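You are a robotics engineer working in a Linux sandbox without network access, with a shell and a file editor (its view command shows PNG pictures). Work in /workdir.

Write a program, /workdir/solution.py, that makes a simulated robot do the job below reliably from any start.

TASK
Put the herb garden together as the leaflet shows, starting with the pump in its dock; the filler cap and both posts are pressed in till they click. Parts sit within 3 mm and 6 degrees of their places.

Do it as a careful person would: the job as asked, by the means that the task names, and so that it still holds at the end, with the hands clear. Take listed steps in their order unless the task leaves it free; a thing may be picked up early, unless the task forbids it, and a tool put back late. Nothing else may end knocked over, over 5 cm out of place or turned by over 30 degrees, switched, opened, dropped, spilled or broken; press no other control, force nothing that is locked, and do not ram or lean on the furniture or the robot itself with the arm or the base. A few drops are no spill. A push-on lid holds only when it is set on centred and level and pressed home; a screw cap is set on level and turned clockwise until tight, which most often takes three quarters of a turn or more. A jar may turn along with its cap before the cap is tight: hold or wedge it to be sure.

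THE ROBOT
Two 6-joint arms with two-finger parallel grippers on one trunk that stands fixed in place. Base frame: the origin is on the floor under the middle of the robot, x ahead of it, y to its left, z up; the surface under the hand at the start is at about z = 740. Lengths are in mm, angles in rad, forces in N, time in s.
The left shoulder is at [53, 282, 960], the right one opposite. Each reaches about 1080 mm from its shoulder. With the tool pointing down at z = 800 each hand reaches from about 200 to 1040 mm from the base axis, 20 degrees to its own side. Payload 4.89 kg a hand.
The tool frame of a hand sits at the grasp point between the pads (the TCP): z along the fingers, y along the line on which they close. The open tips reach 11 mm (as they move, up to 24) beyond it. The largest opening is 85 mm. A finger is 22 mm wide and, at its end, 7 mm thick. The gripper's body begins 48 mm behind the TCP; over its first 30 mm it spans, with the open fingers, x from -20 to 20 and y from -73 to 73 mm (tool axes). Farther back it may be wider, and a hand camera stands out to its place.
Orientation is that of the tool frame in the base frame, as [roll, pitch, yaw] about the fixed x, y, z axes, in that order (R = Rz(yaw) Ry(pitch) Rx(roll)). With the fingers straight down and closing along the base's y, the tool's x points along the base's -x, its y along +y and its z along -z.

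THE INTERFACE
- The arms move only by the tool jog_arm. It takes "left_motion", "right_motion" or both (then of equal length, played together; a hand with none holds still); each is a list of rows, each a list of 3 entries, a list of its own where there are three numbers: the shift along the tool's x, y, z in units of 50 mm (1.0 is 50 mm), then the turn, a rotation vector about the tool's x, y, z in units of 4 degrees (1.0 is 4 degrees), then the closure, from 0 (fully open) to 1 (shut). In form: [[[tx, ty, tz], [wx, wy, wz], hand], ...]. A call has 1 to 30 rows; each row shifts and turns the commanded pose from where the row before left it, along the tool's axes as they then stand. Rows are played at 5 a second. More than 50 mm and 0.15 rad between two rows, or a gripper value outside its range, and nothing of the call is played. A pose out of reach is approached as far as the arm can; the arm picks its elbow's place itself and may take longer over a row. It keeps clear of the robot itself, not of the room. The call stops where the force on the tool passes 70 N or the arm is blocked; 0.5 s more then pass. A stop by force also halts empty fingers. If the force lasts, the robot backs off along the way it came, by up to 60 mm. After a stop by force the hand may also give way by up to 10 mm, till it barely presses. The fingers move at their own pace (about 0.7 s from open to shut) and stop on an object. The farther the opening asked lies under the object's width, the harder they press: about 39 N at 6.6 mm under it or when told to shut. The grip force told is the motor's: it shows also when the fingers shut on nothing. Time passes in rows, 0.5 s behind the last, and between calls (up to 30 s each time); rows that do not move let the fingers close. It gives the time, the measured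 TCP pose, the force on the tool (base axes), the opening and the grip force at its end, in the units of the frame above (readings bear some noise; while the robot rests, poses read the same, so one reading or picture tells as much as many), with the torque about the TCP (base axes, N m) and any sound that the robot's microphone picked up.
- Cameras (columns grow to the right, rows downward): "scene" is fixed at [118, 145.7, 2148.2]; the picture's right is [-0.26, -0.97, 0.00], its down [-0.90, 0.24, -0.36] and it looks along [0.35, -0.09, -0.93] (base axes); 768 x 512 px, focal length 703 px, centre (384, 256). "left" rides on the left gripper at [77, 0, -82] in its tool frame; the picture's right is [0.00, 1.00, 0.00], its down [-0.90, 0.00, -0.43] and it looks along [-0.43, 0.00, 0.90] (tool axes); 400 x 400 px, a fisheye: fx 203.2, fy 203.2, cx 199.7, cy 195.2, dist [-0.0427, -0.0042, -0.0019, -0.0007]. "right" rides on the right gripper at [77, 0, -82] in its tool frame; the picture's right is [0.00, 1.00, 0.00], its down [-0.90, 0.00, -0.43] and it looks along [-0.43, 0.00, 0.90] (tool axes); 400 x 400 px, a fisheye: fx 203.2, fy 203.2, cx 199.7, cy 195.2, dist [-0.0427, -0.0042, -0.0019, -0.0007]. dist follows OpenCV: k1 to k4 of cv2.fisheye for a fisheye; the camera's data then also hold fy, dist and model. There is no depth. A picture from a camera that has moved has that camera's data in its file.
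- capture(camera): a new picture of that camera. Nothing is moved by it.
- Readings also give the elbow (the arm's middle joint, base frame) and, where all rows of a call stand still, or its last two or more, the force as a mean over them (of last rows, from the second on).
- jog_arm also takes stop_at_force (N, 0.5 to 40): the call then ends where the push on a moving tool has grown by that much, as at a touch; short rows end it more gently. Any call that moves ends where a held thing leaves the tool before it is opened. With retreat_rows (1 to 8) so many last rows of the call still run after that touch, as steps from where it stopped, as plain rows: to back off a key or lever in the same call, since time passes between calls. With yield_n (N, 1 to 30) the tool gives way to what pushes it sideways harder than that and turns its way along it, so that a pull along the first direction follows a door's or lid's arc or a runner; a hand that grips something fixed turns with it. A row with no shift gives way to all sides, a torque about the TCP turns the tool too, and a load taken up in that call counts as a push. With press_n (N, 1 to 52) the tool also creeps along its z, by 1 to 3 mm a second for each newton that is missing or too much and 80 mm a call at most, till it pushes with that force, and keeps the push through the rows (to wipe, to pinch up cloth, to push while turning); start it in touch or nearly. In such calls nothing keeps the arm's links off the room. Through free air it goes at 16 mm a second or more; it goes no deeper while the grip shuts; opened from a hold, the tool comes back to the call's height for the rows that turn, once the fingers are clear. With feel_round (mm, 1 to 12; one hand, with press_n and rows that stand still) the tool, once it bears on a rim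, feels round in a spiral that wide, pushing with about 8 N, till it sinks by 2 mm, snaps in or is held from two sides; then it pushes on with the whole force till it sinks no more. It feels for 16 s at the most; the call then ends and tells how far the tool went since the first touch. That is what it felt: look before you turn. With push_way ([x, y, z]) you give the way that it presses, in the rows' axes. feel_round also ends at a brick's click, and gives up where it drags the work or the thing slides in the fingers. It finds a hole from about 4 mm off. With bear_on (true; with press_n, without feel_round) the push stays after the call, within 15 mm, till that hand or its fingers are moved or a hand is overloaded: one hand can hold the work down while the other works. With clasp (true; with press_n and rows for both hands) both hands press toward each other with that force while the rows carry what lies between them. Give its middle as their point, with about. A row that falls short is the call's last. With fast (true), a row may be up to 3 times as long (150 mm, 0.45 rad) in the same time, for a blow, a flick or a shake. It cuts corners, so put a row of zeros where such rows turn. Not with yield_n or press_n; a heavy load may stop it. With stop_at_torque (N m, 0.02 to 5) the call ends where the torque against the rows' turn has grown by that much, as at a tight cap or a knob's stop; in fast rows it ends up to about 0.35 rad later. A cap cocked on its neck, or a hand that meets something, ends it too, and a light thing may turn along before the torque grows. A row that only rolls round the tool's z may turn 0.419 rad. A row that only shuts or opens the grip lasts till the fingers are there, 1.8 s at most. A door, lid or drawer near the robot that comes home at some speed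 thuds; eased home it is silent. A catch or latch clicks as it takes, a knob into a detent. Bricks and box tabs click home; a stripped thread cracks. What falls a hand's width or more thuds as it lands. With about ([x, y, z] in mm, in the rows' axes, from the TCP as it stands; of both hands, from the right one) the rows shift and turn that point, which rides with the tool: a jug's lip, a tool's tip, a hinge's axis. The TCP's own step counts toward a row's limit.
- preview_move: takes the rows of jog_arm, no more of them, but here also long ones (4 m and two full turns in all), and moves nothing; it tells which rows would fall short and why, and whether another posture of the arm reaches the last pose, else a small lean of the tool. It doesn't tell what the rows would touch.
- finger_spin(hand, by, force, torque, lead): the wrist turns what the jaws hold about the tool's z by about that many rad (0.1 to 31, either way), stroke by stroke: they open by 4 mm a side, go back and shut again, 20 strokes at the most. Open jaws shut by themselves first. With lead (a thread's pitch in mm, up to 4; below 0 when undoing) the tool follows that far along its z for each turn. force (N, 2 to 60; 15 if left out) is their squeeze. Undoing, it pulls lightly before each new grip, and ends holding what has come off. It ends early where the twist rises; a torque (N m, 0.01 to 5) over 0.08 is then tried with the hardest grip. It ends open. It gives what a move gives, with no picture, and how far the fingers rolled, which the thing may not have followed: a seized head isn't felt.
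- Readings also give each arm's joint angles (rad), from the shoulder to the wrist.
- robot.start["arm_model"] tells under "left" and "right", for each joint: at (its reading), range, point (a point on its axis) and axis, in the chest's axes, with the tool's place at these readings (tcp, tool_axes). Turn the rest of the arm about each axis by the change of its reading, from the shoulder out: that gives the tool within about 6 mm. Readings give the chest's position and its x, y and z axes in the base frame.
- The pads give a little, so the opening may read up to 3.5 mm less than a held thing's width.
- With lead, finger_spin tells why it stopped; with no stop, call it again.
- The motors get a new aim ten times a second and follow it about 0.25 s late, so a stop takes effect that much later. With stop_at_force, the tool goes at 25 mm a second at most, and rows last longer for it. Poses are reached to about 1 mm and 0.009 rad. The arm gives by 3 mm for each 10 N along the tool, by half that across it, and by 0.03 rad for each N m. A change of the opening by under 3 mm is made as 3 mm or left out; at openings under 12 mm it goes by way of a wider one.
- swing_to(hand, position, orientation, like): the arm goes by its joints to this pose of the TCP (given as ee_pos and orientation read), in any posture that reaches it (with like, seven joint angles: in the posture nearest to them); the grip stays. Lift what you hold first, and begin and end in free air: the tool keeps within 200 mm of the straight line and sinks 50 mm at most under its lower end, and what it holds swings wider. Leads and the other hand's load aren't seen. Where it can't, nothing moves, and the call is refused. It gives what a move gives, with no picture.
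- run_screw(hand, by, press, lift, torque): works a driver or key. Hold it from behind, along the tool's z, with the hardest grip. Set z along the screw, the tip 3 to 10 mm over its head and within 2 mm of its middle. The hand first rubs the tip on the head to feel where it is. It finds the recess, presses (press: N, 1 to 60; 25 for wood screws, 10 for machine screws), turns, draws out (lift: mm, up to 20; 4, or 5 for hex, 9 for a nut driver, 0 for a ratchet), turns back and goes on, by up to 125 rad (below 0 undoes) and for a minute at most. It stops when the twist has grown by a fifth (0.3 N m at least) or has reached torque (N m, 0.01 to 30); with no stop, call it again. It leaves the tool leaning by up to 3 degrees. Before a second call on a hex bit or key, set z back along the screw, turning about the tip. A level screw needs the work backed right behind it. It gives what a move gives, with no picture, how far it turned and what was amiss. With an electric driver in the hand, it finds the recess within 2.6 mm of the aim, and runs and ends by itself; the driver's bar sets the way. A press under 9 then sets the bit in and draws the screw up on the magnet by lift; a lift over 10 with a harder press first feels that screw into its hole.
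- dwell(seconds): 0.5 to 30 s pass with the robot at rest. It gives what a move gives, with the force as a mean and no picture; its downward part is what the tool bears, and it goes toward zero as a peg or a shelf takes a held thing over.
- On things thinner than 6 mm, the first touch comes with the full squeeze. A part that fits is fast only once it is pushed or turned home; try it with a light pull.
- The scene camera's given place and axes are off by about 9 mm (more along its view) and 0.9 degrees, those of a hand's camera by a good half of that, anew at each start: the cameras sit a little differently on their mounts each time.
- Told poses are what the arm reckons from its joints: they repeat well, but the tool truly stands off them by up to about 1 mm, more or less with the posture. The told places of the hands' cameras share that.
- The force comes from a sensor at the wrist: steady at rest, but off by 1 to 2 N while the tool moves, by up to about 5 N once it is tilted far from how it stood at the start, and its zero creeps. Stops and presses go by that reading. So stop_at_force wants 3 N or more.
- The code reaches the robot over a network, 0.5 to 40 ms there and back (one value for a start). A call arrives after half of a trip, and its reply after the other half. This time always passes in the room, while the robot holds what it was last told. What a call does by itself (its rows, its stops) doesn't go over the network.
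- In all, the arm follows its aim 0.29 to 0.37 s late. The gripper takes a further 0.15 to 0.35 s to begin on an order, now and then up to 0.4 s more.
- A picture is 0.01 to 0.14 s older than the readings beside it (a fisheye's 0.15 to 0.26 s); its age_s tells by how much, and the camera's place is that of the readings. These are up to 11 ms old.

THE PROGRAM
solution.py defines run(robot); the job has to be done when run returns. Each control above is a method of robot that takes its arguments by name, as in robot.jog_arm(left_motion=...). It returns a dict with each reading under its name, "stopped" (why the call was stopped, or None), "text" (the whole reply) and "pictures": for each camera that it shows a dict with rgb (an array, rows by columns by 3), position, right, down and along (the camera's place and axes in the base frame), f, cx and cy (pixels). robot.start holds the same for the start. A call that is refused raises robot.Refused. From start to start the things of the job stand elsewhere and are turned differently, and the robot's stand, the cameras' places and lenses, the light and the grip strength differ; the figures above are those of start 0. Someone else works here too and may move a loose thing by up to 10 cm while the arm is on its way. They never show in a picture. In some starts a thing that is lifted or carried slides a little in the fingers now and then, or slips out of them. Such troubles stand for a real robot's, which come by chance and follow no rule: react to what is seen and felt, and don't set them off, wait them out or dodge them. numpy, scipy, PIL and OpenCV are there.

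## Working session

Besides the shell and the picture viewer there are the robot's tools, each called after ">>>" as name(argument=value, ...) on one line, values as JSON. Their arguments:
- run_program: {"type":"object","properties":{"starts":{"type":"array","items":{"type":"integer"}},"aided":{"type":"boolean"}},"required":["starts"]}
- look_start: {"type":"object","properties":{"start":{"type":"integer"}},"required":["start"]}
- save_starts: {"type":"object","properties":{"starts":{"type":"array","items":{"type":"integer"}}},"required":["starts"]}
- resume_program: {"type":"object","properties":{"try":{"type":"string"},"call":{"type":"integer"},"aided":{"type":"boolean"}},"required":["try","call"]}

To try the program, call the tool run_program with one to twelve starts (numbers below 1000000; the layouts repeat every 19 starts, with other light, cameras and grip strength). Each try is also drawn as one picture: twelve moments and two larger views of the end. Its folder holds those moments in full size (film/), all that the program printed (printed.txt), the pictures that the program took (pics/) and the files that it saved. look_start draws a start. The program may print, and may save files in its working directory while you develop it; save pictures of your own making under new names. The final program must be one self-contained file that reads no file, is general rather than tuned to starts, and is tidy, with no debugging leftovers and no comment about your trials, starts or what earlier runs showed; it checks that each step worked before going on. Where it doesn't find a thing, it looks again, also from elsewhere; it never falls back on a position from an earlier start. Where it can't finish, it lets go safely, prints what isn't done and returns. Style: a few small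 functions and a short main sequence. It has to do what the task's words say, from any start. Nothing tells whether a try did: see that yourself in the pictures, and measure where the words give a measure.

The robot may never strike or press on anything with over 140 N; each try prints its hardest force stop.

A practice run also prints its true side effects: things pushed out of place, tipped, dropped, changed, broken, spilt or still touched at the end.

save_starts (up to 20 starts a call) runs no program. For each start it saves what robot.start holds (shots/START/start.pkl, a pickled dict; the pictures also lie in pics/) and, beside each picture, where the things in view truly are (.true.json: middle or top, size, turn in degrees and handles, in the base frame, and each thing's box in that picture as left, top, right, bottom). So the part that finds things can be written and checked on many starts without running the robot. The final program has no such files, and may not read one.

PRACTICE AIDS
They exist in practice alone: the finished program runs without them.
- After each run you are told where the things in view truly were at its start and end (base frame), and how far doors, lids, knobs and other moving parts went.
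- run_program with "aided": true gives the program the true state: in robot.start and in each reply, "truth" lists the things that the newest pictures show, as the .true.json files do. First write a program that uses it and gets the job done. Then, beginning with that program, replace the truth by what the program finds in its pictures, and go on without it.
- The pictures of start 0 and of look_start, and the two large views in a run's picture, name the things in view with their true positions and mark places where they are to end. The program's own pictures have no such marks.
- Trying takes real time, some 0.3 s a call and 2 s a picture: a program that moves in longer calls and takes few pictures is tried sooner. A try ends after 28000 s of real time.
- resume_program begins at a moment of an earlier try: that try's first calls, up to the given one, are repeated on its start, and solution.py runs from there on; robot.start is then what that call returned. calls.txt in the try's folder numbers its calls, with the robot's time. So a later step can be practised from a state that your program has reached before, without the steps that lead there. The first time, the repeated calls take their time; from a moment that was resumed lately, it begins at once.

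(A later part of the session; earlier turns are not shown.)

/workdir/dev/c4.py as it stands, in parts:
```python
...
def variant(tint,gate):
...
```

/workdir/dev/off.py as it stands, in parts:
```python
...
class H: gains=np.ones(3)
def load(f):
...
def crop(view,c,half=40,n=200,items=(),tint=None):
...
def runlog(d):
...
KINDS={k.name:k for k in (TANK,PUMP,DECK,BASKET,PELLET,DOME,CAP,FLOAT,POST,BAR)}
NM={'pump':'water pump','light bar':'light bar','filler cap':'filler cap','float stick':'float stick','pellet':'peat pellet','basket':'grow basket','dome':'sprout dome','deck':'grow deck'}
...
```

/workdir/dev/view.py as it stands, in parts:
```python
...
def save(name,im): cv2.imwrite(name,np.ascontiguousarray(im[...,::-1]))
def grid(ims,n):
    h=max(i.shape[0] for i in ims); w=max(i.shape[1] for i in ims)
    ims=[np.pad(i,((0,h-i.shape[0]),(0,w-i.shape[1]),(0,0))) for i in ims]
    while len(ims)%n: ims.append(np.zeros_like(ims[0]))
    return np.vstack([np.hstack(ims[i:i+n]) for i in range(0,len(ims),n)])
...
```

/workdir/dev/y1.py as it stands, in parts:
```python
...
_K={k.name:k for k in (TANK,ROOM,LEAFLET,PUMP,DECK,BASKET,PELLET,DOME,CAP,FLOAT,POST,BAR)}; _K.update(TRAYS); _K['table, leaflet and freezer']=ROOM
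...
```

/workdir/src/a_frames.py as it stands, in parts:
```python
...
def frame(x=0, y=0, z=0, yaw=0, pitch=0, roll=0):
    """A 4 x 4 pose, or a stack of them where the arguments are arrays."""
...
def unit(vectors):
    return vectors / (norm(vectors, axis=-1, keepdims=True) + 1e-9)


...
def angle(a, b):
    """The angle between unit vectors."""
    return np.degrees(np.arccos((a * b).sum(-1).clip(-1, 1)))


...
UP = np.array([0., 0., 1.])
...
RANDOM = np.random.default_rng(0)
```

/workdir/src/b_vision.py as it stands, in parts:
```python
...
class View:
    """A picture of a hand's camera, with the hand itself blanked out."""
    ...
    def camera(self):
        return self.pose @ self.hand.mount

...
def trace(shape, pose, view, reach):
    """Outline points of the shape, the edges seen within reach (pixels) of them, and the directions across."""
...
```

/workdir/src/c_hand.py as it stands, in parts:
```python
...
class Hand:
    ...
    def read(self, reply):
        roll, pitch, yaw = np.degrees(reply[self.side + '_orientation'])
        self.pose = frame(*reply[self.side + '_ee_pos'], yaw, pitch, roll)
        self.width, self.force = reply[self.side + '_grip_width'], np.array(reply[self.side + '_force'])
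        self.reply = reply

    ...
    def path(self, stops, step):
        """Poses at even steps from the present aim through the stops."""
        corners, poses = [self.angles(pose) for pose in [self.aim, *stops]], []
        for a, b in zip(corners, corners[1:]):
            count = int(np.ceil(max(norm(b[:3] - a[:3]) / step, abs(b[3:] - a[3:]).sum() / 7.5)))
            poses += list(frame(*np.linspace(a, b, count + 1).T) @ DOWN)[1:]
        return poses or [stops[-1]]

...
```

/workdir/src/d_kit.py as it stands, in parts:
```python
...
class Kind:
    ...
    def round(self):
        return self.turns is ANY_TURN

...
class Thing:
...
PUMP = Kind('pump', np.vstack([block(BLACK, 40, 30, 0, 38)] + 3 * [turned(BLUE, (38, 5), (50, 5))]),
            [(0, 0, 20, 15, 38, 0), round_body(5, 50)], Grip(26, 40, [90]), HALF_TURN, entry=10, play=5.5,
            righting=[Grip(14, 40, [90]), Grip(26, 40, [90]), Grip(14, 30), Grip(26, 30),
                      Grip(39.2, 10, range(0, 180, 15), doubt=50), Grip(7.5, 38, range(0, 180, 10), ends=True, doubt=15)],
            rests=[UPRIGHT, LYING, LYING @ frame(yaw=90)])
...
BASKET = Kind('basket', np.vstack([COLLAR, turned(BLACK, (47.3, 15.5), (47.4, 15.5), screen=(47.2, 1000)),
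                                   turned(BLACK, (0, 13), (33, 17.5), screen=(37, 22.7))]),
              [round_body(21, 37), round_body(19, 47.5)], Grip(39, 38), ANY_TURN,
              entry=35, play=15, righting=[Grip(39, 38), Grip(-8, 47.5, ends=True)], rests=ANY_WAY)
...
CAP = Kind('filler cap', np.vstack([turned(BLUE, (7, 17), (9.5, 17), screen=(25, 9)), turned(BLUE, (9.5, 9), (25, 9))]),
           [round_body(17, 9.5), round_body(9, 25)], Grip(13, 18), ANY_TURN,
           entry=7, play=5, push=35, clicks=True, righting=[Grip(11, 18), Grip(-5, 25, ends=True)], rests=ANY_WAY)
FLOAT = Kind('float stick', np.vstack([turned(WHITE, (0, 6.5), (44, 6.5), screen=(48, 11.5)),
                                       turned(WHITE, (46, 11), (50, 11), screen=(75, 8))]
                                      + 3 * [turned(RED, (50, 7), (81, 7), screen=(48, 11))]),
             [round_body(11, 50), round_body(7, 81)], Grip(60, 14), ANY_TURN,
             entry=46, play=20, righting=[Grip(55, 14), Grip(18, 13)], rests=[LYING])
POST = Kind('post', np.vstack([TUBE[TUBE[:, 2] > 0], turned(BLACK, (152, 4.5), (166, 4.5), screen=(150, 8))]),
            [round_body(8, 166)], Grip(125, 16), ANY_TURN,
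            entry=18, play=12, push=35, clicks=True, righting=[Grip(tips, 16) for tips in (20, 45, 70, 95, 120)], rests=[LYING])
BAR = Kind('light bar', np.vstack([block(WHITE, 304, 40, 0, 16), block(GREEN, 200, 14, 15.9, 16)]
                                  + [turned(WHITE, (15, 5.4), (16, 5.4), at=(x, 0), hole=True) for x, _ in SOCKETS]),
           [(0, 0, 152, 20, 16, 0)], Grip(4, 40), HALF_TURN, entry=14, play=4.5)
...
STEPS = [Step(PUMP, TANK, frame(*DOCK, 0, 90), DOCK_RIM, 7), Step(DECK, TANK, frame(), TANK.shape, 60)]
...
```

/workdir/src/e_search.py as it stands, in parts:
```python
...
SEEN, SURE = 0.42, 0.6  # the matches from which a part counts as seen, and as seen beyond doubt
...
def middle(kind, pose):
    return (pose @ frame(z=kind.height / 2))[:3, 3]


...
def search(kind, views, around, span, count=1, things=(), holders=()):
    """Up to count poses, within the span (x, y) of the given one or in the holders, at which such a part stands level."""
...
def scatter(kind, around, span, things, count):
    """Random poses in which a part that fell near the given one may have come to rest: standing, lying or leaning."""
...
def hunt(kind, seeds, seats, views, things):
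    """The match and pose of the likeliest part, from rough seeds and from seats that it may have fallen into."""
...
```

```bash
cd /workdir && cat dev/trace.py && cat dev/y2.py && cat dev/off.py && cat dev/y1.py && ls runs/019_start60 | head -20
```

```text
# ======== development tracing (not part of the final program)
import pickle, time, traceback, sys, glob, os
_NM={'pump':'water pump','light bar':'light bar','filler cap':'filler cap','float stick':'float stick','pellet':'peat pellet','basket':'grow basket','dome':'sprout dome','deck':'grow deck'}
_KINDS={k.name:k for k in (TANK,ROOM,LEAFLET,PUMP,DECK,BASKET,PELLET,DOME,CAP,FLOAT,POST,BAR)}; _KINDS.update(TRAYS); _KN={v:k for k,v in _KINDS.items()}; _KINDS['table, leaflet and freezer']=ROOM
_LOG=[]; _SCENES=[]; _STATES=[]; _TXT=open('trace.txt','w'); _B=[]; _START=int(__import__('re').search(r'start(\d+)',os.getcwd())[1])
np.set_printoptions(precision=1,suppress=True,linewidth=220)
def _say(*a): print(*a,file=_TXT,flush=True)
def _true(reply,kind,p):
    c=[t for t in reply.get('truth') or [] if t['name']==_NM.get(kind.name)]
    return min(c,key=lambda t:norm(np.array(t['centre'])-p)) if c else None
def _err(reply,kind,pose):
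    mid=(pose@frame(z=kind.height/2))[:3,3]; t=_true(reply,kind,mid)
    return '-' if t is None else f"true-est {np.array(t['centre'])-mid} tilt {t['tilt']}"+('' if kind.round else f" yaw {(t['yaw']-numbers(pose)[3]+90)%180-90:.1f}")
def _caller():
    f=sys._getframe(2); n=[]
    while f and len(n)<3:
        if not f.f_code.co_name.startswith(('_','<')): n.append(f.f_code.co_name)
        f=f.f_back
    return '/'.join(n[::-1])
def _things(s): return [(_KN[t.kind],t.pose.copy(),t.step and _ALL.index(t.step),t.lost) for t in s.things]
def _pose(k,p): return f'{(p@frame(z=k.height/2))[:3,3]} tilt {angle(p[:3,2],UP):.0f}'
_ALL=list(STEPS); _CALLS=[0]; _LAST=[{}]; _STEP=[None]
def _wrap():
    play,look,read=Hand.play,Hand.look,Hand.read
    def _play(s,poses,**k):
        held=s.held; t0=s.reply['t']
        try: return play(s,poses,**k)
        finally:
            _CALLS[0]+=s.reply['t']!=t0; r=s.reply['stopped']; _LAST[0]=s.reply
            r0=r and ('touch' if 'changed by as much' in r else r[:200])
            _say(f"  #{_CALLS[0]} t{s.reply['t']:.0f} {s.side[0]} {_caller()} n{len(poses)} {numbers(s.pose@DOWN)} lag{(s.pose-poses[-1])[:3,3]} w{s.width:.1f} F{s.force}",(f'HELD {(s.pose@s.hold)[:3,3]} '+_err(s.reply,held.kind,s.pose@s.hold)) if held else '',('STOP '+r0) if r else '',f"HEARD {s.reply['heard']}" if s.reply.get('heard') else '')
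    def _look(s):
        r=s.robot.capture(camera=s.side); _CALLS[0]+=1; pic=r['pictures'][s.side]; _LAST[0]=r
        _LOG.append(dict(name=_caller(),call=_CALLS[0],side=s.side,pic=pic,pose=s.pose,width=s.width,truth=r.get('truth'),mount=s.mount,things=_things(_B[0]),step=_STEP[0]))
        _say(f'  #{_CALLS[0]} pic {len(_LOG)-1}'); _B[0]._view=View(s,pic); return _B[0]._view
    Hand.play,Hand.look=_play,_look
    def after(name,note):
        f=getattr(Bench,name)
        def _g(s,*a,**k):
            try: r=f(s,*a,**k)
            except Trouble as e:
                if not hasattr(e,'said'): _say('TROUBLE',name,e); e.said=1
                raise
            _say(name.upper(),note(s,r,*a)); return r
        setattr(Bench,name,_g)
    init=Bench.__init__
    def _init(s,r):
        if r.start['t']>0: r.start['pictures']=pickle.load(open('/workdir/shots/0/start.pkl','rb'))['pictures']
        init(s,r); _B.append(s); s._t0=r.start['t']; s._m=[h.mount for h in s.hands]
    Bench.__init__=_init
    g=globals(); fit0,refine0=g['fit'],g['hunt']; last=[None]; fits=[]
    def _fit(*a,**k): last[0]=fit0(*a,**k); return last[0]
    def _hunt(kind,*a):
        r=refine0(kind,*a); fits.append(r); _say('HUNT',f'{r[0]:.2f}',r[1] is not None and _pose(kind,r[1])); return r
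    g['fit'],g['hunt']=_fit,_hunt
    after('calibrate',lambda s,r,h,t,*a:f"{h.side} {np.round(numbers(inv(s._m[s.hands.index(h)])@h.mount),2).tolist()} {np.round(numbers(t.pose),2).tolist()} "+_err(_LAST[0],t.kind,t.pose))
    after('survey',lambda s,r,h,*a:'\n    '.join(['']+[f'{t.kind.name} {numbers(t.pose)[:4]} '+('LOST' if t.lost is not None else _err(_LAST[0],t.kind,t.pose)) for t in s.things if t.kind in LOOSE_PARTS[h.side] or t.kind is TRAYS[h.side]]))
    def _conf(s,r,hand,kind,shape,pose,tool):
        q=last[0]; _LOG[-1]['confirm']=(kind.name,shape is kind.shape,pose,q)
        return f"{kind.name} {'part' if shape is kind.shape else 'mate'} {numbers(q)[:4]} moved {(numbers(q)-numbers(pose))} m{score(shape,q,[s._view]):.2f} "+(_err(_LAST[0],kind,q) if shape is kind.shape else '')
    after('locate',_conf)
    after('lower',lambda s,r,h,t,*a:f'{h.held.kind.name} foot-goal {(h.pose@h.hold-t@h.hold)[:3,3]}')
    ov=Bench.overview
    def _ov(s):
        r=s._after=ov(s); _CALLS[0]+=1; return r
    Bench.overview=_ov
    def _leads(s,r,t):
        _SCENES.append((s.before,s._after,t.kind.name,t.lost,[middle(t.kind,p) for p in r])); return f"{len(_SCENES)-1} {[middle(t.kind,p)[:2] for p in r]}"
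    after('leads',_leads)
    after('push_home',lambda s,r,*a:''); after('free',lambda s,r,*a:r)
    def _found(s,r,t):
        o=f"{t.kind.name} {_pose(t.kind,t.pose)} m{max(f[0] for f in fits if f[1] is not None and gap(f[1],t.pose)<.01):.2f} {_err(_LAST[0],t.kind,t.pose)}"; fits.clear(); return o
    after('find',_found)
    after('inspect',lambda s,r:f"{numbers(s.bases[TANK].pose)[:4]} lost {[t.kind.name for t in s.things if t.lost is not None]}")
    after('take',lambda s,r,t,w:f"{t.kind.name} w{w.grip.width} {w.hand.side} pitch {np.degrees(np.arccos(np.clip(-w.grasp[2,2],-1,1))):.0f} plan {w.cost:.0f}")
    after('install',lambda s,r,step:step.kind.name); after('explore',lambda s,r:'')
    inst=Bench.install
    def _inst(s,step):
        _STEP[0]=_ALL.index(step)
        if _STEP[0]>getattr(s,'_until',max(_DROPS.get(_START,[99]))): raise KeyboardInterrupt
        _STATES.append(dict(call=_CALLS[0],t=max(h.reply['t'] for h in s.hands),step=_STEP[0],things=_things(s),hands=[(h.aim,h.opening,h.mount) for h in s.hands],gains=[h.gains for h in s.hands],before=s.before))
        _say(f'STEP {_STEP[0]} {step.kind.name} at call {_CALLS[0]}'); return inst(s,step)
    stock=Bench.take_stock; tries=Counter()
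    def _stock(s):   # practice: give a hopeless part up and go on with the rest
        tries[_STEP[0]]+=1
        if _START in _DROPS and _STEP[0] is not None and tries[_STEP[0]]>5 and _ALL[_STEP[0]] in s.open_steps() and _STEP[0]!=1:
            i=_STEP[0]; gone=[i]+([j for j in(i+4,i+8) if j<14] if 2<=i<10 else [18] if i in(16,17) else [])
            _say('TROUBLE SKIPPED',gone)
            for j in gone:
                if _ALL[j] in STEPS: STEPS.remove(_ALL[j])
            for t in s.things:
                if t.lost is not None or t.fallen:
                    import copy; k=copy.copy(t.kind); _KN[k]=_KN[t.kind]; t.kind,t.lost=k,None
        return stock(s)
    Bench.take_stock=_stock
    Bench.install=_inst
    ex=Bench.explore
    def _ex(s):
        t=s.left.reply['t']
        if not s._t0: return ex(s)
        st=min((x for f in glob.glob(f'/workdir/runs/*_start{_START}/states.pkl') for x in pickle.load(open(f,'rb'))),key=lambda x:abs(x['t']-s._t0))
        s.things=[Thing(_KINDS[k],p,None if i is None else _ALL[i],l) for k,p,i,l in st['things']]; _CALLS[0]=st['call']
        s.bases={t.kind:t for t in s.things if t.kind in (TANK,DECK,ROOM)}; s.before=st.get('before') or s.overview()
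        for h,(a,o,m) in zip(s.hands,st['hands']): h.aim,h.opening,h.mount=a,o,m
        for h,g in zip(s.hands,st.get('gains',[])): h.gains=g
        for x in s.things:
            if x.fallen and x.lost is None: x.lost=x.pose
        s._until=st['step']+_MORE
        _say('RESUMED',st['step'],st['t'],t)
    Bench.explore=_ex
    travel=Bench.travel; drops={k:list(v) for k,v in _DROPS.get(_START,{}).items()}; origin={}; put=Bench.put; seat=[False]
    def _put(s,way,goal,into): 
        seat[0]=into; return put(s,way,goal,into)
    Bench.put=_put
    def _travel(s,hand,*stops):
        i=_STEP[0]
        if hand.held and seat[0] and drops.get(i):   # practice: let go on the way
            seat[0]=False; tries[i]=0; f=drops[i].pop(0); thing=hand.held
            if i in origin and origin[i][0] is hand:
                back=overhead(release(hand,thing.kind,thing.kind.grip,hand.hold,origin[i][1],s.obstacles(thing)),thing.kind)
                with suppress(Trouble): travel(s,hand,back)
                if not hand.held: raise Trouble('it slipped out of the fingers')
            origin.setdefault(i,(hand,thing.pose))
            poses=hand.path([*route(hand,stops[0],s.obstacles(hand.held)),*stops],25); k=max(1,int(len(poses)*f)); poses+=[poses[-1]]*2
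            hand.held=None
            if k>4: hand.play(poses[:k-4][-30:]) if k<=34 else (hand.play(poses[:k-34]),hand.play(poses[k-34:k-4]))
            rows=poses[max(k-4,0):k+2]; out=[]; aim=hand.aim
            for i,p in enumerate(rows):
                d=inv(aim)@p; aim=p
                out.append([list(d[:3,3]/50),list(Rotation.from_matrix(d[:3,:3]).as_rotvec(degrees=True)/4),1 if i<len(rows)-4 else 1-(hand.span+12)/85])
            hand.read(hand.robot.jog_arm(**{hand.side+'_motion':out})); _CALLS[0]+=1; hand.aim=hand.pose; hand.opening=hand.span+12
            thing.lost=hand.pose@hand.hold; raise Trouble(f'the {thing.kind.name} was let go for practice')
        return travel(s,hand,*stops)
    Bench.travel=_travel
_run=run; _print=print; print=lambda *a,**k:_print(*a,**{"file":_TXT,"flush":True,**k})
def run(robot):
    t0=time.time(); _wrap()
    try: _run(robot)
    except KeyboardInterrupt: pass
    except Exception: _say(traceback.format_exc()); _print("EXC",traceback.format_exc()[-120:])
    if _B: _say('OPEN',[_ALL.index(s) for s in _B[0].open_steps()])
    pickle.dump(_LOG,open('log.pkl','wb')); pickle.dump(_SCENES,open('scenes.pkl','wb')); pickle.dump(_STATES,open('states.pkl','wb')); _say('real',time.time()-t0,'cpu',time.process_time())
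exec(open('/workdir/dev/off.py').read())
# y2.py RUN:n ... : the close views of the n-th FIND of a run, with the found pose drawn in
import re
ims=[]
for a in sys.argv[1:]:
    d,n=a.split(':'); L=runlog(d); pics=[]; k=0
    for l in open(f'/workdir/runs/{d}/trace.txt'):
        m=re.search(r' pic (\d+)',l)
        if m: pics.append(int(m[1]))
        if l.startswith('FIND'):
            if k==int(n): break
            k+=1
    name=l[5:l.index(' [')]; kind=KINDS[name]; c=np.array(l.split('[')[1].split(']')[0].split(),float); j=pics[-1]
    nxt=L[j+1]['things'] if j+1<len(L) else []
    pose=min((p for kk,p,_,_ in nxt if kk==name),key=lambda p:norm(middle(kind,p)-c))
    for i in pics[-3:]:
        v=L[i]['view']; im=crop(v,c,max(55,kind.height*.75,kind.size*1.2),210,[(kind.shape,pose)]); cv2.putText(im,f"{i} {score(kind.shape,pose,[v]):.2f}",(2,12),0,.4,(255,255,0),1); ims.append(im)
save('/tmp/a.png',grid(ims,6))
import glob,pickle,time,sys,os
WB=True
sys.path.insert(0,'/workdir/dev')
for f in sorted(glob.glob('/workdir/src/[a-f]_*.py')): exec(compile(open(f).read(),f,'exec'))
from view import save,grid,up
np.set_printoptions(precision=2,suppress=True,linewidth=200)
class H: gains=np.ones(3)
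def load(f):
    L=pickle.load(open(f,'rb')); hands={}
    for l in L:
        h=hands.setdefault(l['side'],H())
        if not hasattr(h,'mount'): h.mount=h.first=l['mount']
        h.pose,h.width=l['pose'],l['width']; l['view']=View(h,l['pic'])
    T={}
    for l in L:
        for t in l['truth'] or []: T[(t['name'],tuple(t['centre']))]=t
    return L,hands,list(T.values())
V=lambda L,*n,side=None:[l['view'] for l in L if l['name'] in n and side in (None,l['side'])]
def draw(view,items,k=2,mask=False):
    im=view.lens['rgb'].copy()
    if mask: im[np.isnan(view.tints[0])]+=np.array([60,0,0],np.uint8)
    im=up(im,k).copy()
    for shape,pose in items:
        _,P,_,_=view.outline(shape,pose[None])
        for u in view.pixels(carry(inv(view.camera())@pose,P)): cv2.circle(im,tuple(np.round(((u+.5)*k-.5)*16).astype(int).tolist()),10,(255,0,255),-1,shift=4)
    return im[::-1,::-1]
def crop(view,c,half=40,n=200,items=(),tint=None):
    cam=view.camera(); d=unit(np.array(c)-cam[:3,3]); r=unit(np.cross(d,UP)+1e-6); dn=np.cross(d,r)
    a=(np.arange(n)-n/2+.5)*2*half/n
    P=np.array(c)+a[None,:,None]*r+a[:,None,None]*dn
    m=view.pixels(carry(inv(cam),P)).astype(np.float32)
    src=view.lens['rgb'] if tint is None else np.repeat(np.clip(np.nan_to_num(view.tints[tint[0]]*tint[1]+tint[2]),0,255).astype(np.uint8)[...,None],3,2)
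    im=cv2.remap(src,m[...,0],m[...,1],cv2.INTER_CUBIC)
    D=norm(np.array(c)-cam[:3,3])
    for shape,pose in items:
        Q=carry(pose,view.outline(shape,pose[None])[1])-cam[:3,3]; Q=Q*(D/(Q@d))[:,None]
        for u in np.c_[Q@r,Q@dn]*n/2/half+n/2-.5: cv2.circle(im,tuple(np.round(u*16).astype(int).tolist()),8,(255,0,255),-1,shift=4)
    return im
def loadcal(f):
    cal=pickle.load(open('/workdir/dev/cal.pkl','rb')); L,hands,T=load(f)
    for s,h in hands.items(): h.mount=cal[f,s]
    for l in L: h=hands[l['side']]; h.pose,h.width=l['pose'],l['width']; l['view']=View(h,l['pic'])
    return L,hands,T
def dims(build,x0,cases,reaches=(3,2,1.5,1.5),posefree=(0,1,3)):
    """fit shape dimensions over cases [(pose,views)]; build(x) must keep the point count"""
    x=np.array(x0,float); poses=[c[0] for c in cases]
    for reach in reaches:
        sh=build(x); J=[]
        for i in range(len(x)):
            y=x.copy(); y[i]+=1e-3; J.append((build(y)[:,:3]-sh[:,:3])/1e-3)
        J=np.stack(J,-1); rows=[]; rhs=[]; n=len(x); m=len(posefree)
        for ci,(_,vs) in enumerate(cases):
            for v in vs:
                P,F,A=trace(sh,poses[ci],v,reach)
                if not len(P): continue
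                k=np.argmin(norm(P[:,None]-sh[None,:,:3],axis=2),1)
                r=lambda Q,p=poses[ci]:((v.pixels(carry(inv(v.camera())@p,Q))-F)*A).sum(1)
                r0=r(P); M=np.zeros((len(P),n+m*len(cases)+1)); M[:,-1]=1
                for i in range(n): M[:,i]=(r(P+J[k,:,i]*.01)-r0)/.01
                for j,a in enumerate(posefree): M[:,n+ci*m+j]=(r(P,poses[ci]@frame(*np.eye(6)[a]*.01))-r0)/.01
                rows.append(M); rhs.append(r0)
        M=np.vstack(rows); r0=np.concatenate(rhs); d=np.zeros(M.shape[1])
        for it in range(10):
            w=1/(1+((r0+M@d)/.35)**2); d=-np.linalg.solve(M.T@(M*w[:,None])+np.diag([.05]*(len(d)-1)+[1e9]),M.T@(w*r0))
        x+=d[:n]
        for ci in range(len(cases)):
            s=np.zeros(6); s[list(posefree)]=d[n+ci*m:n+ci*m+m]; poses[ci]=poses[ci]@frame(*s)
    print('dims',x.round(2),'median',np.median(abs(r0+M@d)).round(2),len(r0)); return x,poses
def fixcount(build,x0):
    """freeze sample counts by linearising"""
    x0=np.array(x0,float); s0=build(x0); J=[(build(x0+np.eye(len(x0))[i]*1e-5)-s0)/1e-5 for i in range(len(x0))]
    return lambda x:s0+sum(j*d for j,d in zip(J,x-x0))
def runlog(d):
    L=pickle.load(open(f'/workdir/runs/{d}/log.pkl','rb')); final={l['side']:l['mount'] for l in L}; hands={s:H() for s in final}
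    class Lazy(dict):
        def __missing__(l,k):
            h=hands[l['side']]; h.mount=final[l['side']]; h.pose,h.width=l['pose'],l['width']; return View(h,l['pic'])
    L=[Lazy(l) for l in L]
    src=L
    if not L[0]['name'].endswith('explore'):
        f=[g for g in sorted(glob.glob('/workdir/runs/*_start'+d.split('start')[1])) if os.path.exists(g+'/log.pkl')]
        for g in f[::-1]:
            src=[Lazy(l) for l in pickle.load(open(g+'/log.pkl','rb'))[:25]]
            if src and src[0]['name'].endswith('explore'): break
        for s in 'left','right': hands.setdefault(s,H()); final.setdefault(s,[l for l in src if l['side']==s][-1]['mount'])
    k=[l for l in src if 'survey' in l['name'] and l['side']=='right']
    if k and WB:
        tank=[p for n,p,*_ in k[0]['things'] if n=='tank'][0]
        for side in hands:
            hands[side].gains=balance([l['view'] for l in src[:25] if l['side']==side and l['step'] is None and (l['name'].endswith('explore') if side=='left' else 'calibrate' in l['name'])],carry(tank,TANK_FLOOR))
    return L
KINDS={k.name:k for k in (TANK,PUMP,DECK,BASKET,PELLET,DOME,CAP,FLOAT,POST,BAR)}
NM={'pump':'water pump','light bar':'light bar','filler cap':'filler cap','float stick':'float stick','pellet':'peat pellet','basket':'grow basket','dome':'sprout dome','deck':'grow deck'}
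def truth_of(l,name,p):
    c=[t for t in l['truth'] or [] if t['name']==NM.get(name)]
    if not c: return None
    t=min(c,key=lambda t:norm(np.array(t['centre'])[:2]-p[:2,3])); return t if norm(np.array(t['centre'])[:2]-p[:2,3])<15 else None
def confirms(runs,name,mode):
    for d in runs:
        L=runlog(d)
        for i,l in enumerate(L):
            if 'confirm' not in l: continue
            n,part,p0,p=l['confirm']; m='mate' if not part else 'loose' if ('take' in l['name']) else 'seated'
            if n==name and m==mode: yield d,i,l,p0,p
def bias(d,names,mode):
    E=[np.array(t['centre'][:2])-p[:2,3] for n in names for _,i,l,p0,p in confirms([d],n,mode) for t in [truth_of(l,n,p)] if t]
    return np.median(E,0)
exec(open('/workdir/dev/off.py').read())
_K={k.name:k for k in (TANK,ROOM,LEAFLET,PUMP,DECK,BASKET,PELLET,DOME,CAP,FLOAT,POST,BAR)}; _K.update(TRAYS); _K['table, leaflet and freezer']=ROOM
class Rb: pass
def bench_at(d,i):
    l=pickle.load(open(f'/workdir/runs/{d}/log.pkl','rb'))[i]; rb=Rb(); rb.start=pickle.load(open('/workdir/shots/0/start.pkl','rb')); b=Bench(rb)
    b.things=[Thing(_K[k],p,None if s is None else STEPS[s],lo) for k,p,s,lo in l['things']]; b.bases={t.kind:t for t in b.things if t.kind in(TANK,DECK,ROOM)}
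    return b
def bench_step(d,step,k=0):
    st=[x for x in pickle.load(open(f'/workdir/runs/{d}/states.pkl','rb')) if x['step']==step][k]; rb=Rb(); rb.start=pickle.load(open('/workdir/shots/0/start.pkl','rb')); b=Bench(rb)
    b.things=[Thing(_K[k],p,None if s is None else STEPS[s],lo) for k,p,s,lo in st['things']]; b.bases={t.kind:t for t in b.things if t.kind in(TANK,DECK,ROOM)}
    for h,(a,o,m) in zip(b.hands,st['hands']): h.aim=h.pose=a; h.opening,h.mount=o,m
    b.call=st['call']; return b
calls.txt
film
film.png
log.pkl
pics
printed.txt
scenes.pkl
solution.py
states.pkl
trace.txt
```

```bash
cd /workdir && for s in 60 61 62; do echo == $s; grep -nE '^(LEADS|HUNT|FIND|TROUBLE|Looking|INSPECT|FREE)|let go' runs/019_start$s/trace.txt | cut -c1-170 | awk '{print}' | tail -n +1 | (case $s in 60) sed -n '48,90p';; 61) sed -n '45,85p';; 62) sed -n '1,25p';; esac); done
```

```text
== 60
379:INSPECT [745.7  86.6 740.  -90.5] lost ['pump']
381:LEADS 8 [array([734.5, -60.6]), array([635.3, 332.1]), array([658.9, 428.2])]
388:HUNT 0.41 [773.1 -92.8 807.2] tilt 83
396:HUNT 0.30 [786.6 -96.6 795.8] tilt 52
404:HUNT 0.34 [572.6 281.3 777.7] tilt 180
411:HUNT 0.27 [551.6 288.1 783.4] tilt 10
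418:HUNT 0.30 [741.  499.3 884. ] tilt 130
426:HUNT 0.43 [769.  -91.8 807.3] tilt 80
433:HUNT 0.36 [788.3 -93.8 793.7] tilt 44
441:HUNT 0.40 [737.1 -49.4 785. ] tilt 56
449:HUNT 0.41 [735.5 -31.  778.3] tilt 165
457:HUNT 0.47 [766.8 499.4 913.3] tilt 35
464:HUNT 0.36 [766.  491.2 918.4] tilt 91
465:TROUBLE find the pump was not found
466:Looking again, as the pump was not found.
476:INSPECT [745.   87.  740.  -90.7] lost ['pump']
478:LEADS 9 [array([734.5, -60.9]), array([635.5, 332.1]), array([659. , 428.1])]
485:HUNT 0.41 [771.1 -36.3 775.5] tilt 60
493:HUNT 0.43 [747.6 -25.5 773.9] tilt 159
501:HUNT 0.45 [605.8 490.4 783.7] tilt 0
508:HUNT 0.37 [618.9 488.5 780.8] tilt 85
515:HUNT 0.30 [739.7 539.1 920.5] tilt 27
523:HUNT 0.41 [766.8 -34.  772.3] tilt 144
531:HUNT 0.28 [762.2 -33.9 776.2] tilt 33
538:HUNT 0.39 [739.3 -42.5 817. ] tilt 145
546:HUNT 0.35 [742.3 -34.8 775.4] tilt 157
554:HUNT 0.48 [756.4 -11.7 780.5] tilt 25
562:HUNT 0.31 [763.5 -35.1 777.5] tilt 34
563:FIND pump [747.6 -25.5 773.9] tilt 159 m0.43 true-est [-36.6 -20.5  -3.9] tilt 144 yaw -59.3
572:TROUBLE take the fingers did not get the pump
573:Looking again, as the fingers did not get the pump.
583:INSPECT [746.   86.8 740.  -90.2] lost ['pump']
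585:LEADS 10 [array([731. , -59.4])]
592:HUNT 0.30 [757.  -32.9 773.7] tilt 159
600:HUNT 0.38 [812.9 -83.9 812. ] tilt 94
608:HUNT 0.39 [ 835.3 -100.4  810.1] tilt 136
616:HUNT 0.51 [771.5 -34.7 776.4] tilt 156
624:HUNT 0.38 [764.1 -26.9 773.8] tilt 148
631:HUNT 0.39 [746.7 -27.7 770.3] tilt 150
639:HUNT 0.32 [743.5 -38.2 773.2] tilt 65
640:TROUBLE find the pump was not found
641:Looking again, as the pump was not found.
651:INSPECT [745.2  86.9 740.  -90. ] lost ['pump']
== 61
395:TROUBLE install the pump was let go for practice
396:Looking again, as the pump was let go for practice.
406:INSPECT [ 794.4 -114.3  740.   -90. ] lost ['pump']
408:LEADS 8 [array([ 765.8, -228.2])]
415:HUNT 0.45 [ 753.5 -249.8  812.5] tilt 85
422:HUNT 0.35 [ 752.  -240.   802.2] tilt 64
429:HUNT 0.41 [ 842.1 -294.8  801.8] tilt 80
437:HUNT 0.45 [ 854.9 -291.7  801.5] tilt 23
445:HUNT 0.38 [649.4  84.3 768.2] tilt 155
453:HUNT 0.21 [653.4 100.7 779.2] tilt 0
461:HUNT 0.44 [ 817.7 -246.5  773. ] tilt 147
469:HUNT 0.31 [ 812.2 -225.4  772.3] tilt 141
470:FIND pump [ 854.9 -291.7  801.5] tilt 23 m0.45 true-est [-91.9  55.7 -32.5] tilt 140 yaw 6.9
482:TROUBLE take the fingers did not get the pump
483:Looking again, as the fingers did not get the pump.
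493:INSPECT [ 794.1 -114.   740.   -90.1] lost ['pump']
496:LEADS 9 []
503:HUNT 0.63 [ 997.7 -248.7  763.1] tilt 73
512:HUNT 0.61 [1004.9 -256.7  768.1] tilt 84
513:FIND pump [1004.9 -256.7  768.1] tilt 84 m0.61 true-est [-241.9   20.7    0.9] tilt 140 yaw -56.6
524:TROUBLE take the fingers did not get the pump
525:Looking again, as the fingers did not get the pump.
535:INSPECT [ 794.2 -114.2  740.   -90.1] lost ['pump']
537:LEADS 10 []
544:HUNT 0.55 [1012.7 -239.8  789.2] tilt 180
554:HUNT 0.63 [1003.7 -256.3  767.6] tilt 84
555:FIND pump [1003.7 -256.3  767.6] tilt 84 m0.63 true-est [-240.7   20.3    1.4] tilt 140 yaw 79.7
566:TROUBLE take the fingers did not get the pump
567:Looking again, as the fingers did not get the pump.
578:INSPECT [ 794.1 -114.1  740.   -90.2] lost ['pump']
580:LEADS 11 []
588:HUNT 0.62 [1003.3 -256.4  767.7] tilt 84
596:HUNT 0.66 [1005.5 -256.7  766.6] tilt 85
597:FIND pump [1005.5 -256.7  766.6] tilt 85 m0.66 true-est [-242.5   20.7    2.4] tilt 140 yaw 74.8
608:TROUBLE take the fingers did not get the pump
609:Looking again, as the fingers did not get the pump.
619:INSPECT [ 794.  -114.2  740.   -90.1] lost ['pump']
621:LEADS 12 []
629:HUNT 0.64 [1007.2 -257.7  766.2] tilt 75
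637:HUNT 0.54 [1009.4 -256.   780.6] tilt 122
645:HUNT 0.58 [1004.  -257.3  766.9] tilt 82
== 62
87:TROUBLE install the pump was let go for practice
88:Looking again, as the pump was let go for practice.
98:INSPECT [894.7 -63.5 740.  -90. ] lost ['pump']
100:LEADS 0 [array([ 893.2, -140.5]), array([701.6, 397.1])]
107:HUNT 0.49 [ 906.4 -141.1  763.9] tilt 109
114:HUNT 0.47 [ 906.8 -141.2  761.7] tilt 103
122:HUNT 0.00 False
130:HUNT 0.53 [ 918.9 -183.8  777. ] tilt 153
137:HUNT 0.41 [ 915.7 -180.4  774.1] tilt 151
145:HUNT 0.41 [1087.2 -163.5  785. ] tilt 180
153:HUNT 0.62 [1070.1 -173.1  764.2] tilt 77
154:FIND pump [1070.1 -173.1  764.2] tilt 77 m0.62 true-est [-164.1   32.1    0.8] tilt 105 yaw -77.2
164:TROUBLE take the fingers met something beside the pump
165:Looking again, as the fingers met something beside the pump.
176:INSPECT [894.9 -63.5 740.  -89.8] lost ['pump']
178:LEADS 1 [array([1107.4,  172.1])]
186:HUNT 0.37 [1020.2  164.1  770.6] tilt 159
194:HUNT 0.17 [1004.4  175.5  779.9] tilt 27
204:HUNT 0.56 [1080.6 -176.8  764.9] tilt 75
211:HUNT 0.60 [1076.7 -163.9  763.1] tilt 72
212:FIND pump [1076.7 -163.9  763.1] tilt 72 m0.60 true-est [-170.7   22.9    1.9] tilt 105 yaw 56.9
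220:FREE True
221:TROUBLE install no hand could bring the pump to its seat
222:Looking again, as no hand could bring the pump to its seat.
234:INSPECT [894.5 -63.5 740.  -89.9] lost ['pump']
```

```bash
cd /workdir && export OMP_NUM_THREADS=1 && cat > dev/v1.py <<'E'
exec(open('/workdir/dev/off.py').read())
# v1.py RUN:line ... : the three views before that trace line; crop about the true place of the kind, and whole picture
import re
ims=[]; name=sys.argv[1]; kind=KINDS[name]
for a in sys.argv[2:]:
    d,n=a.split(':'); L=runlog(d); pics=[]
    lines=open(f'/workdir/runs/{d}/trace.txt').read().split('\n')[:int(n)]
    for l in lines:
        m=re.search(r' pic (\d+)',l)
        if m: pics.append(int(m[1]))
    c=np.array(lines[-1].split('[')[1].split(']')[0].split(),float)
    T=[t for i in pics[-3:] for t in L[i]['truth'] or [] if t['name']==NM[name]]
    t=min(T,key=lambda t:norm(t['centre']-c)); print(a,t)
    for i in pics[-3:]:
        v=L[i]['view']; im=crop(v,t['centre'],70,220); cv2.putText(im,f"{i}",(2,12),0,.4,(255,255,0),1); ims.append(im)
save('/tmp/a.png',grid(ims,6))
E
python dev/v1.py pump 019_start60:388 019_start60:493 019_start61:415 019_start61:422 019_start62:107 019_start62:114
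```

```text
019_start60:388 {'name': 'water pump', 'centre': [711.0, -46.0, 770.0], 'size': [40.0, 30.0, 50.0], 'yaw': 175.0, 'tilt': 144, 'foot_top_z': [738.0, 802.0]}
019_start60:493 {'name': 'water pump', 'centre': [711.0, -46.0, 770.0], 'size': [40.0, 30.0, 50.0], 'yaw': 175.0, 'tilt': 144, 'foot_top_z': [738.0, 802.0]}
019_start61:415 {'name': 'water pump', 'centre': [763.0, -236.0, 769.0], 'size': [40.0, 30.0, 50.0], 'yaw': -134.0, 'tilt': 140, 'foot_top_z': [738.0, 799.0]}
019_start61:422 {'name': 'water pump', 'centre': [763.0, -236.0, 769.0], 'size': [40.0, 30.0, 50.0], 'yaw': -134.0, 'tilt': 140, 'foot_top_z': [738.0, 799.0]}
019_start62:107 {'name': 'water pump', 'centre': [906.0, -141.0, 765.0], 'size': [40.0, 30.0, 50.0], 'yaw': -28.0, 'tilt': 105, 'foot_top_z': [744.0, 786.0]}
019_start62:114 {'name': 'water pump', 'centre': [906.0, -141.0, 765.0], 'size': [40.0, 30.0, 50.0], 'yaw': -28.0, 'tilt': 105, 'foot_top_z': [744.0, 786.0]}
```

View /tmp/a.png

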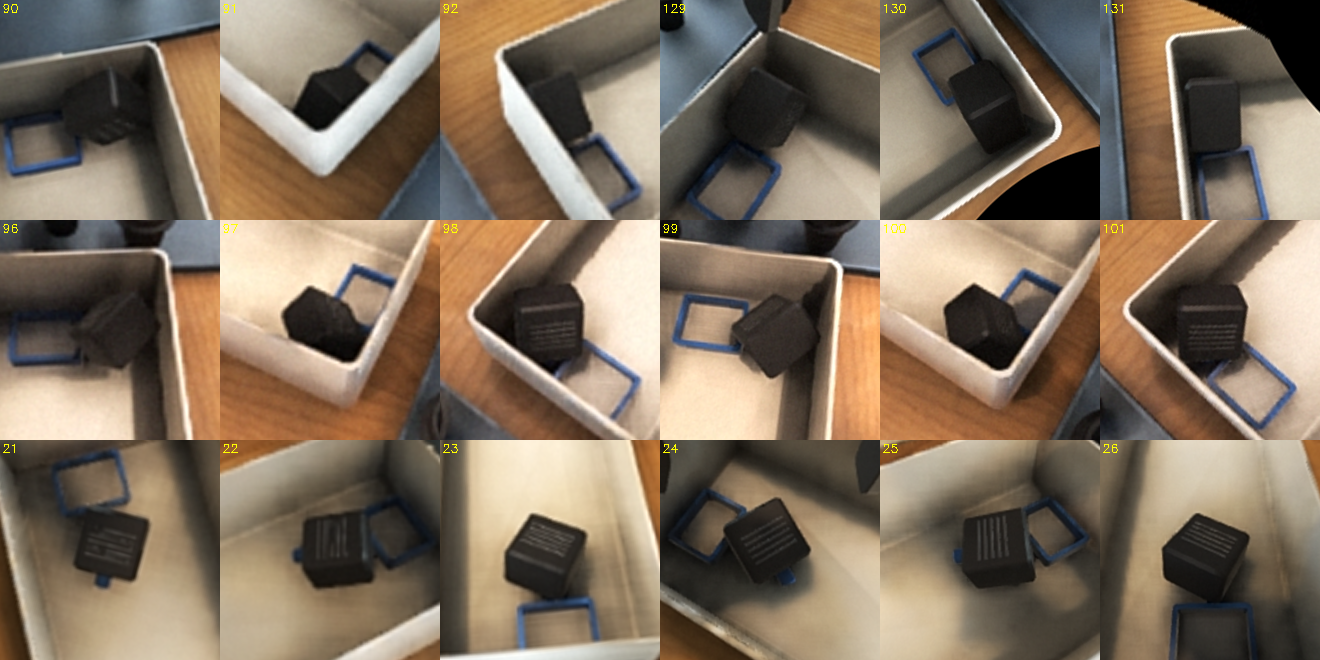

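```bash
cd /workdir && export OMP_NUM_THREADS=1 && python dev/y2.py 019_start61:8 019_start61:9 019_start62:0 019_start62:1 019_start60:8 019_start60:9
```

```text
(no output)
```

View /tmp/a.png

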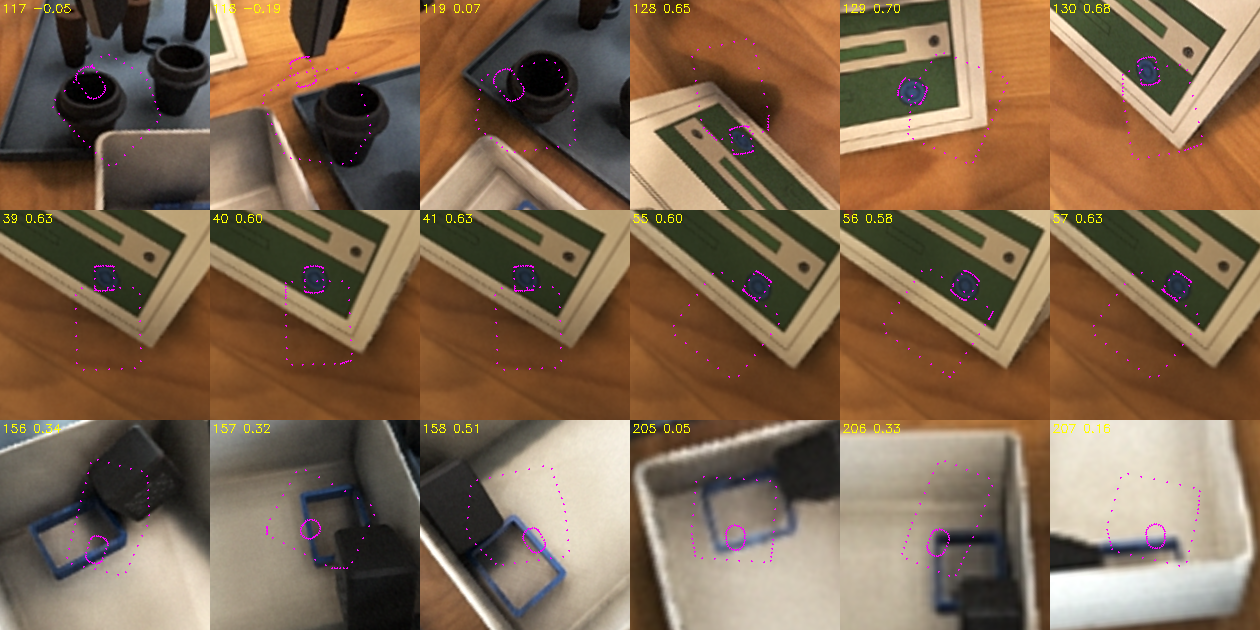

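```bash
cd /workdir && cat dev/z4.py dev/z4.sh; cat /tmp/variant.py; cat dev/z2.py
```

```text
# z4.py make | z4.py KINDS [part parts] : benchmark of hunt on the logged close views of lost parts
exec(open('/workdir/dev/y1.py').read())
F='/workdir/dev/close.pkl'
if sys.argv[1]=='make':
    C=pickle.load(open(F,'rb')) if os.path.exists(F) else []; done={c[0] for c in C}
    for d in sorted(os.listdir('/workdir/runs')):
        if int(d[:3])<13 or d in done or not os.path.exists(f'/workdir/runs/{d}/log.pkl'): continue
        L=runlog(d); i=0; seen=Counter()
        while i<len(L):
            l=L[i]
            if not l['name'].startswith('examine/look_around'): i+=1; continue
            ids=[j for j in range(i,min(i+3,len(L))) if L[j]['name']==l['name']]; i+=len(ids)
            if len(ids)<3: continue
            k,near,_,_=l['things'][-1]; kind=_K[k]; things=[t for t in l['things'][:-1] if t[3] is None]
            known=[middle(kind,p) for n,p,*_ in things if n==k]
            T=[t for j in ids for t in L[j]['truth'] or [] if t['name']==NM.get(k) and all(norm(np.array(t['centre'])-c)>8 for c in known) and norm(np.array(t['centre'])-middle(kind,near))<25]
            if not T: continue
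            key=(k,tuple(np.round(np.array(T[0]['centre'])/4))); seen[key]+=1
            if seen[key]>3 or T[0]['tilt']<5 and kind is not PUMP and RANDOM.random()<.6: continue
            wide=[j for j in range(max(ids[0]-3,0),ids[0]) if L[j]['name'].startswith('find/')]
            pack=lambda js:[(L[j]['pic'],L[j]['pose'],L[j]['width'],L[j]['view'].hand.mount,L[j]['view'].hand.gains) for j in js]
            C.append((d,ids[0],k,near,things,pack(ids),pack(wide),T[0]))
    pickle.dump(C,open(F,'wb')); print(Counter(c[2] for c in C)); sys.exit()
def views(ls):
    out=[]; h=H()
    for pic,pose,w,m,g in ls: h.pose,h.width,h.mount,h.gains=pose,w,m,g; out.append(View(h,pic))
    return out
def cases(kinds):
    for d,i,k,near,things,cl,wide,t in pickle.load(open(F,'rb')):
        if kinds=='all' or k[:4] in kinds.split(','): yield d,i,_K[k],near,[Thing(_K[n],p,None if s is None else STEPS[s]) for n,p,s,_ in things],views(cl),views(wide),t
if __name__=='__main__':
    part,parts=map(int,sys.argv[2:4] or (0,1)); n=bad=0; E=[]
    if os.path.exists('/tmp/variant.py'): exec(open('/tmp/variant.py').read())
    for j,(d,i,kind,near,o,vs,wide,t) in enumerate(cases(sys.argv[1])):
        if j%parts!=part: continue
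        val,q=hunt(kind,np.vstack([[near],scatter(kind,near,6,o,6000)]),[],vs,o); n+=1
        e,tl=(99,0) if q is None else (norm(middle(kind,q)-t['centre']),angle(q[:3,2],UP)); E.append((min(e,10),min(abs(tl-t['tilt']),20),val))
        if e>4 or abs(tl-t['tilt'])>9 or val<SURE: bad+=e>4 or abs(tl-t['tilt'])>9; print(d,i,kind.name,t['centre'],t['tilt'],f'-> {val:.2f} err {e:.0f} tilt {tl:.0f}',flush=True)
    print('bad',bad,'of',n,np.mean(E,0))
export OMP_NUM_THREADS=1; cd /workdir; python -W ignore dev/z4.py $1 0 2 > /tmp/o1 2>&1 & python -W ignore dev/z4.py $1 1 2 > /tmp/o2 2>&1; wait; cat /tmp/o1 /tmp/o2 | sort
# z2.py [kind] : repeats the logged finds of fallen or far-moved parts offline (wide stages only) and says whether the true place is among the hits
exec(open('/workdir/dev/y1.py').read())
import re
want=sys.argv[1].split(','); 
for d in sys.argv[2:]:
    L=runlog(d); i=0
    while i<len(L):
        l=L[i]
        if not l['name'].startswith(('find/look_around','examine/look_around')): i+=1; continue
        ids=[j for j in range(i,min(i+3,len(L))) if L[j]['name']==l['name']]; i+=len(ids)
        lost=[(k,p,lo) for k,p,s,lo in l['things'] if lo is not None]
        if not lost or len(ids)<3 or lost[0][0][:4] not in want: continue
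        k,p,lo=lost[0]; kind=_K[k]; close=l['name'].startswith('examine'); b=bench_at(d,ids[0]); vs=[L[j]['view'] for j in ids]
        if close: near=b.things.pop().pose
        known=[middle(kind,t.pose) for t in b.obstacles() if t.kind is kind]
        T=[t for j in ids for t in L[j]['truth'] or [] if t['name']==NM.get(k) and all(norm(np.array(t['centre'])-c)>8 for c in known)]
        if not T: continue
        t=T[0]; c=np.array(t['centre'])
        if t['tilt']<10 and norm(c-middle(kind,p))<20: continue
        if close and norm(middle(kind,near)-c)>25: continue
        dist=np.mean([norm(v.camera()[:3,3]-c) for v in vs]); span=55 if dist<330 else 140; o=b.obstacles(); t0=time.time()
        seeds=np.vstack([[near],scatter(kind,near,6,o,6000)]) if close else scatter(kind,lo,span,o,60000)
        val,q=hunt(kind,seeds,[],vs,o)
        print(d[-7:],ids[0],k[:6],'close' if close else f'wide{span} off{norm((c-middle(kind,lo))[:2]):.0f}',c,t['tilt'],'->',round(val,2),'none' if q is None else f'err {norm(middle(kind,q)-c):.0f} tilt {angle(q[:3,2],UP):.0f} az {np.degrees(np.arctan2(q[1,2],q[0,2])):.0f}',round(time.time()-t0),flush=True)cat: /tmp/variant.py: No such file or directory
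```

```bash
cd /workdir && export OMP_NUM_THREADS=1 && python -W ignore dev/z4.py make && cat > dev/z5.py <<'E'
# z5.py make | z5.py KINDS [part parts] : benchmark of hunt on the logged wide views of lost parts, then on the close ones
exec(open('/workdir/dev/y1.py').read())
F='/workdir/dev/wide.pkl'
if sys.argv[1]=='make':
    C=pickle.load(open(F,'rb')) if os.path.exists(F) else []; done={c[0] for c in C}
    for d in sorted(os.listdir('/workdir/runs')):
        if int(d[:3])<13 or d in done or not os.path.exists(f'/workdir/runs/{d}/log.pkl'): continue
        L=runlog(d); i=0; seen=Counter()
        while i<len(L):
            l=L[i]
            if not l['name'].startswith('find/look_around'): i+=1; continue
            ids=[j for j in range(i,min(i+3,len(L))) if L[j]['name']==l['name']]; i+=len(ids)
            lost=[t for t in l['things'] if t[3] is not None]
            if len(ids)<3 or not lost: continue
            k,p,_,lo=lost[0]; kind=_K[k]; things=[t for t in l['things'] if t[3] is None]
            known=[middle(kind,p) for n,p,*_ in things if n==k]
            T=[t for j in ids for t in L[j]['truth'] or [] if t['name']==NM.get(k) and all(norm(np.array(t['centre'])-c)>8 for c in known)]
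            if not T: continue
            c=np.array(T[0]['centre']); cams=[L[j]['view'].camera() for j in ids]
            if max(norm(m[:3,3]-c) for m in cams)>400 or max(angle(m[:3,2],unit(c-m[:3,3])) for m in cams)>48: continue
            key=(k,tuple(np.round(c/4))); seen[key]+=1
            if seen[key]>2 or T[0]['tilt']<5 and RANDOM.random()<.8: continue
            near=frame(*(c-middle(kind,lo))*(1,1,0)+RANDOM.normal(size=3)*(12,12,0))@lo
            pack=lambda js:[(L[j]['pic'],L[j]['pose'],L[j]['width'],L[j]['view'].hand.mount,L[j]['view'].hand.gains) for j in js]
            C.append((d,ids[0],k,near,things,pack(ids),T[0]))
    pickle.dump(C,open(F,'wb')); print(Counter(c[2] for c in C)); sys.exit()
def views(ls):
    out=[]; h=H()
    for pic,pose,w,m,g in ls: h.pose,h.width,h.mount,h.gains=pose,w,m,g; out.append(View(h,pic))
    return out
def cases(kinds):
    for d,i,k,near,things,wide,t in pickle.load(open(F,'rb')):
        if kinds=='all' or k[:4] in kinds.split(','): yield d,i,_K[k],near,[Thing(_K[n],p,None if s is None else STEPS[s]) for n,p,s,_ in things],views(wide),t
if __name__=='__main__':
    part,parts=map(int,sys.argv[2:4] or (0,1)); n=bad=0; E=[]
    if os.path.exists('/tmp/variant.py'): exec(open('/tmp/variant.py').read())
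    for j,(d,i,kind,near,o,vs,t) in enumerate(cases(sys.argv[1])):
        if j%parts!=part: continue
        val,q=hunt(kind,scatter(kind,near,50,o,60000),[],vs,o); n+=1
        e,tl=(99,0) if q is None else (norm(middle(kind,q)-t['centre']),angle(q[:3,2],UP)); E.append((min(e,10),min(abs(tl-t['tilt']),20),val))
        if e>4 or abs(tl-t['tilt'])>9 or val<SURE: bad+=e>12; print(d,i,kind.name,t['centre'],t['tilt'],f'-> {val:.2f} err {e:.0f} tilt {tl:.0f}',flush=True)
    print('bad',bad,'of',n,np.mean(E,0))
E
sed 's/z4/z5/g' dev/z4.sh > dev/z5.sh; python -W ignore dev/z5.py make; python - <<'E'
exec(open('/workdir/dev/y1.py').read())
for k in (PUMP,FLOAT,CAP,POST,BASKET,BAR): print(k.name,Counter(k.shape[:,9]))
E
```

```text
Counter({'pump': 70, 'dome': 14, 'pellet': 11, 'float stick': 8, 'basket': 7, 'light bar': 4, 'deck': 3, 'filler cap': 2})
Counter({'pump': 57, 'dome': 21, 'pellet': 13, 'basket': 8, 'float stick': 4, 'light bar': 4, 'deck': 2})
pump Counter({np.float64(2.0): 360, np.float64(4.0): 68})
float stick Counter({np.float64(3.0): 504, np.float64(1.0): 360})
filler cap Counter({np.float64(2.0): 336})
post Counter({np.float64(7.0): 864, np.float64(4.0): 144})
basket Counter({np.float64(4.0): 600})
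light bar Counter({np.float64(1.0): 216, np.float64(0.0): 84})
```

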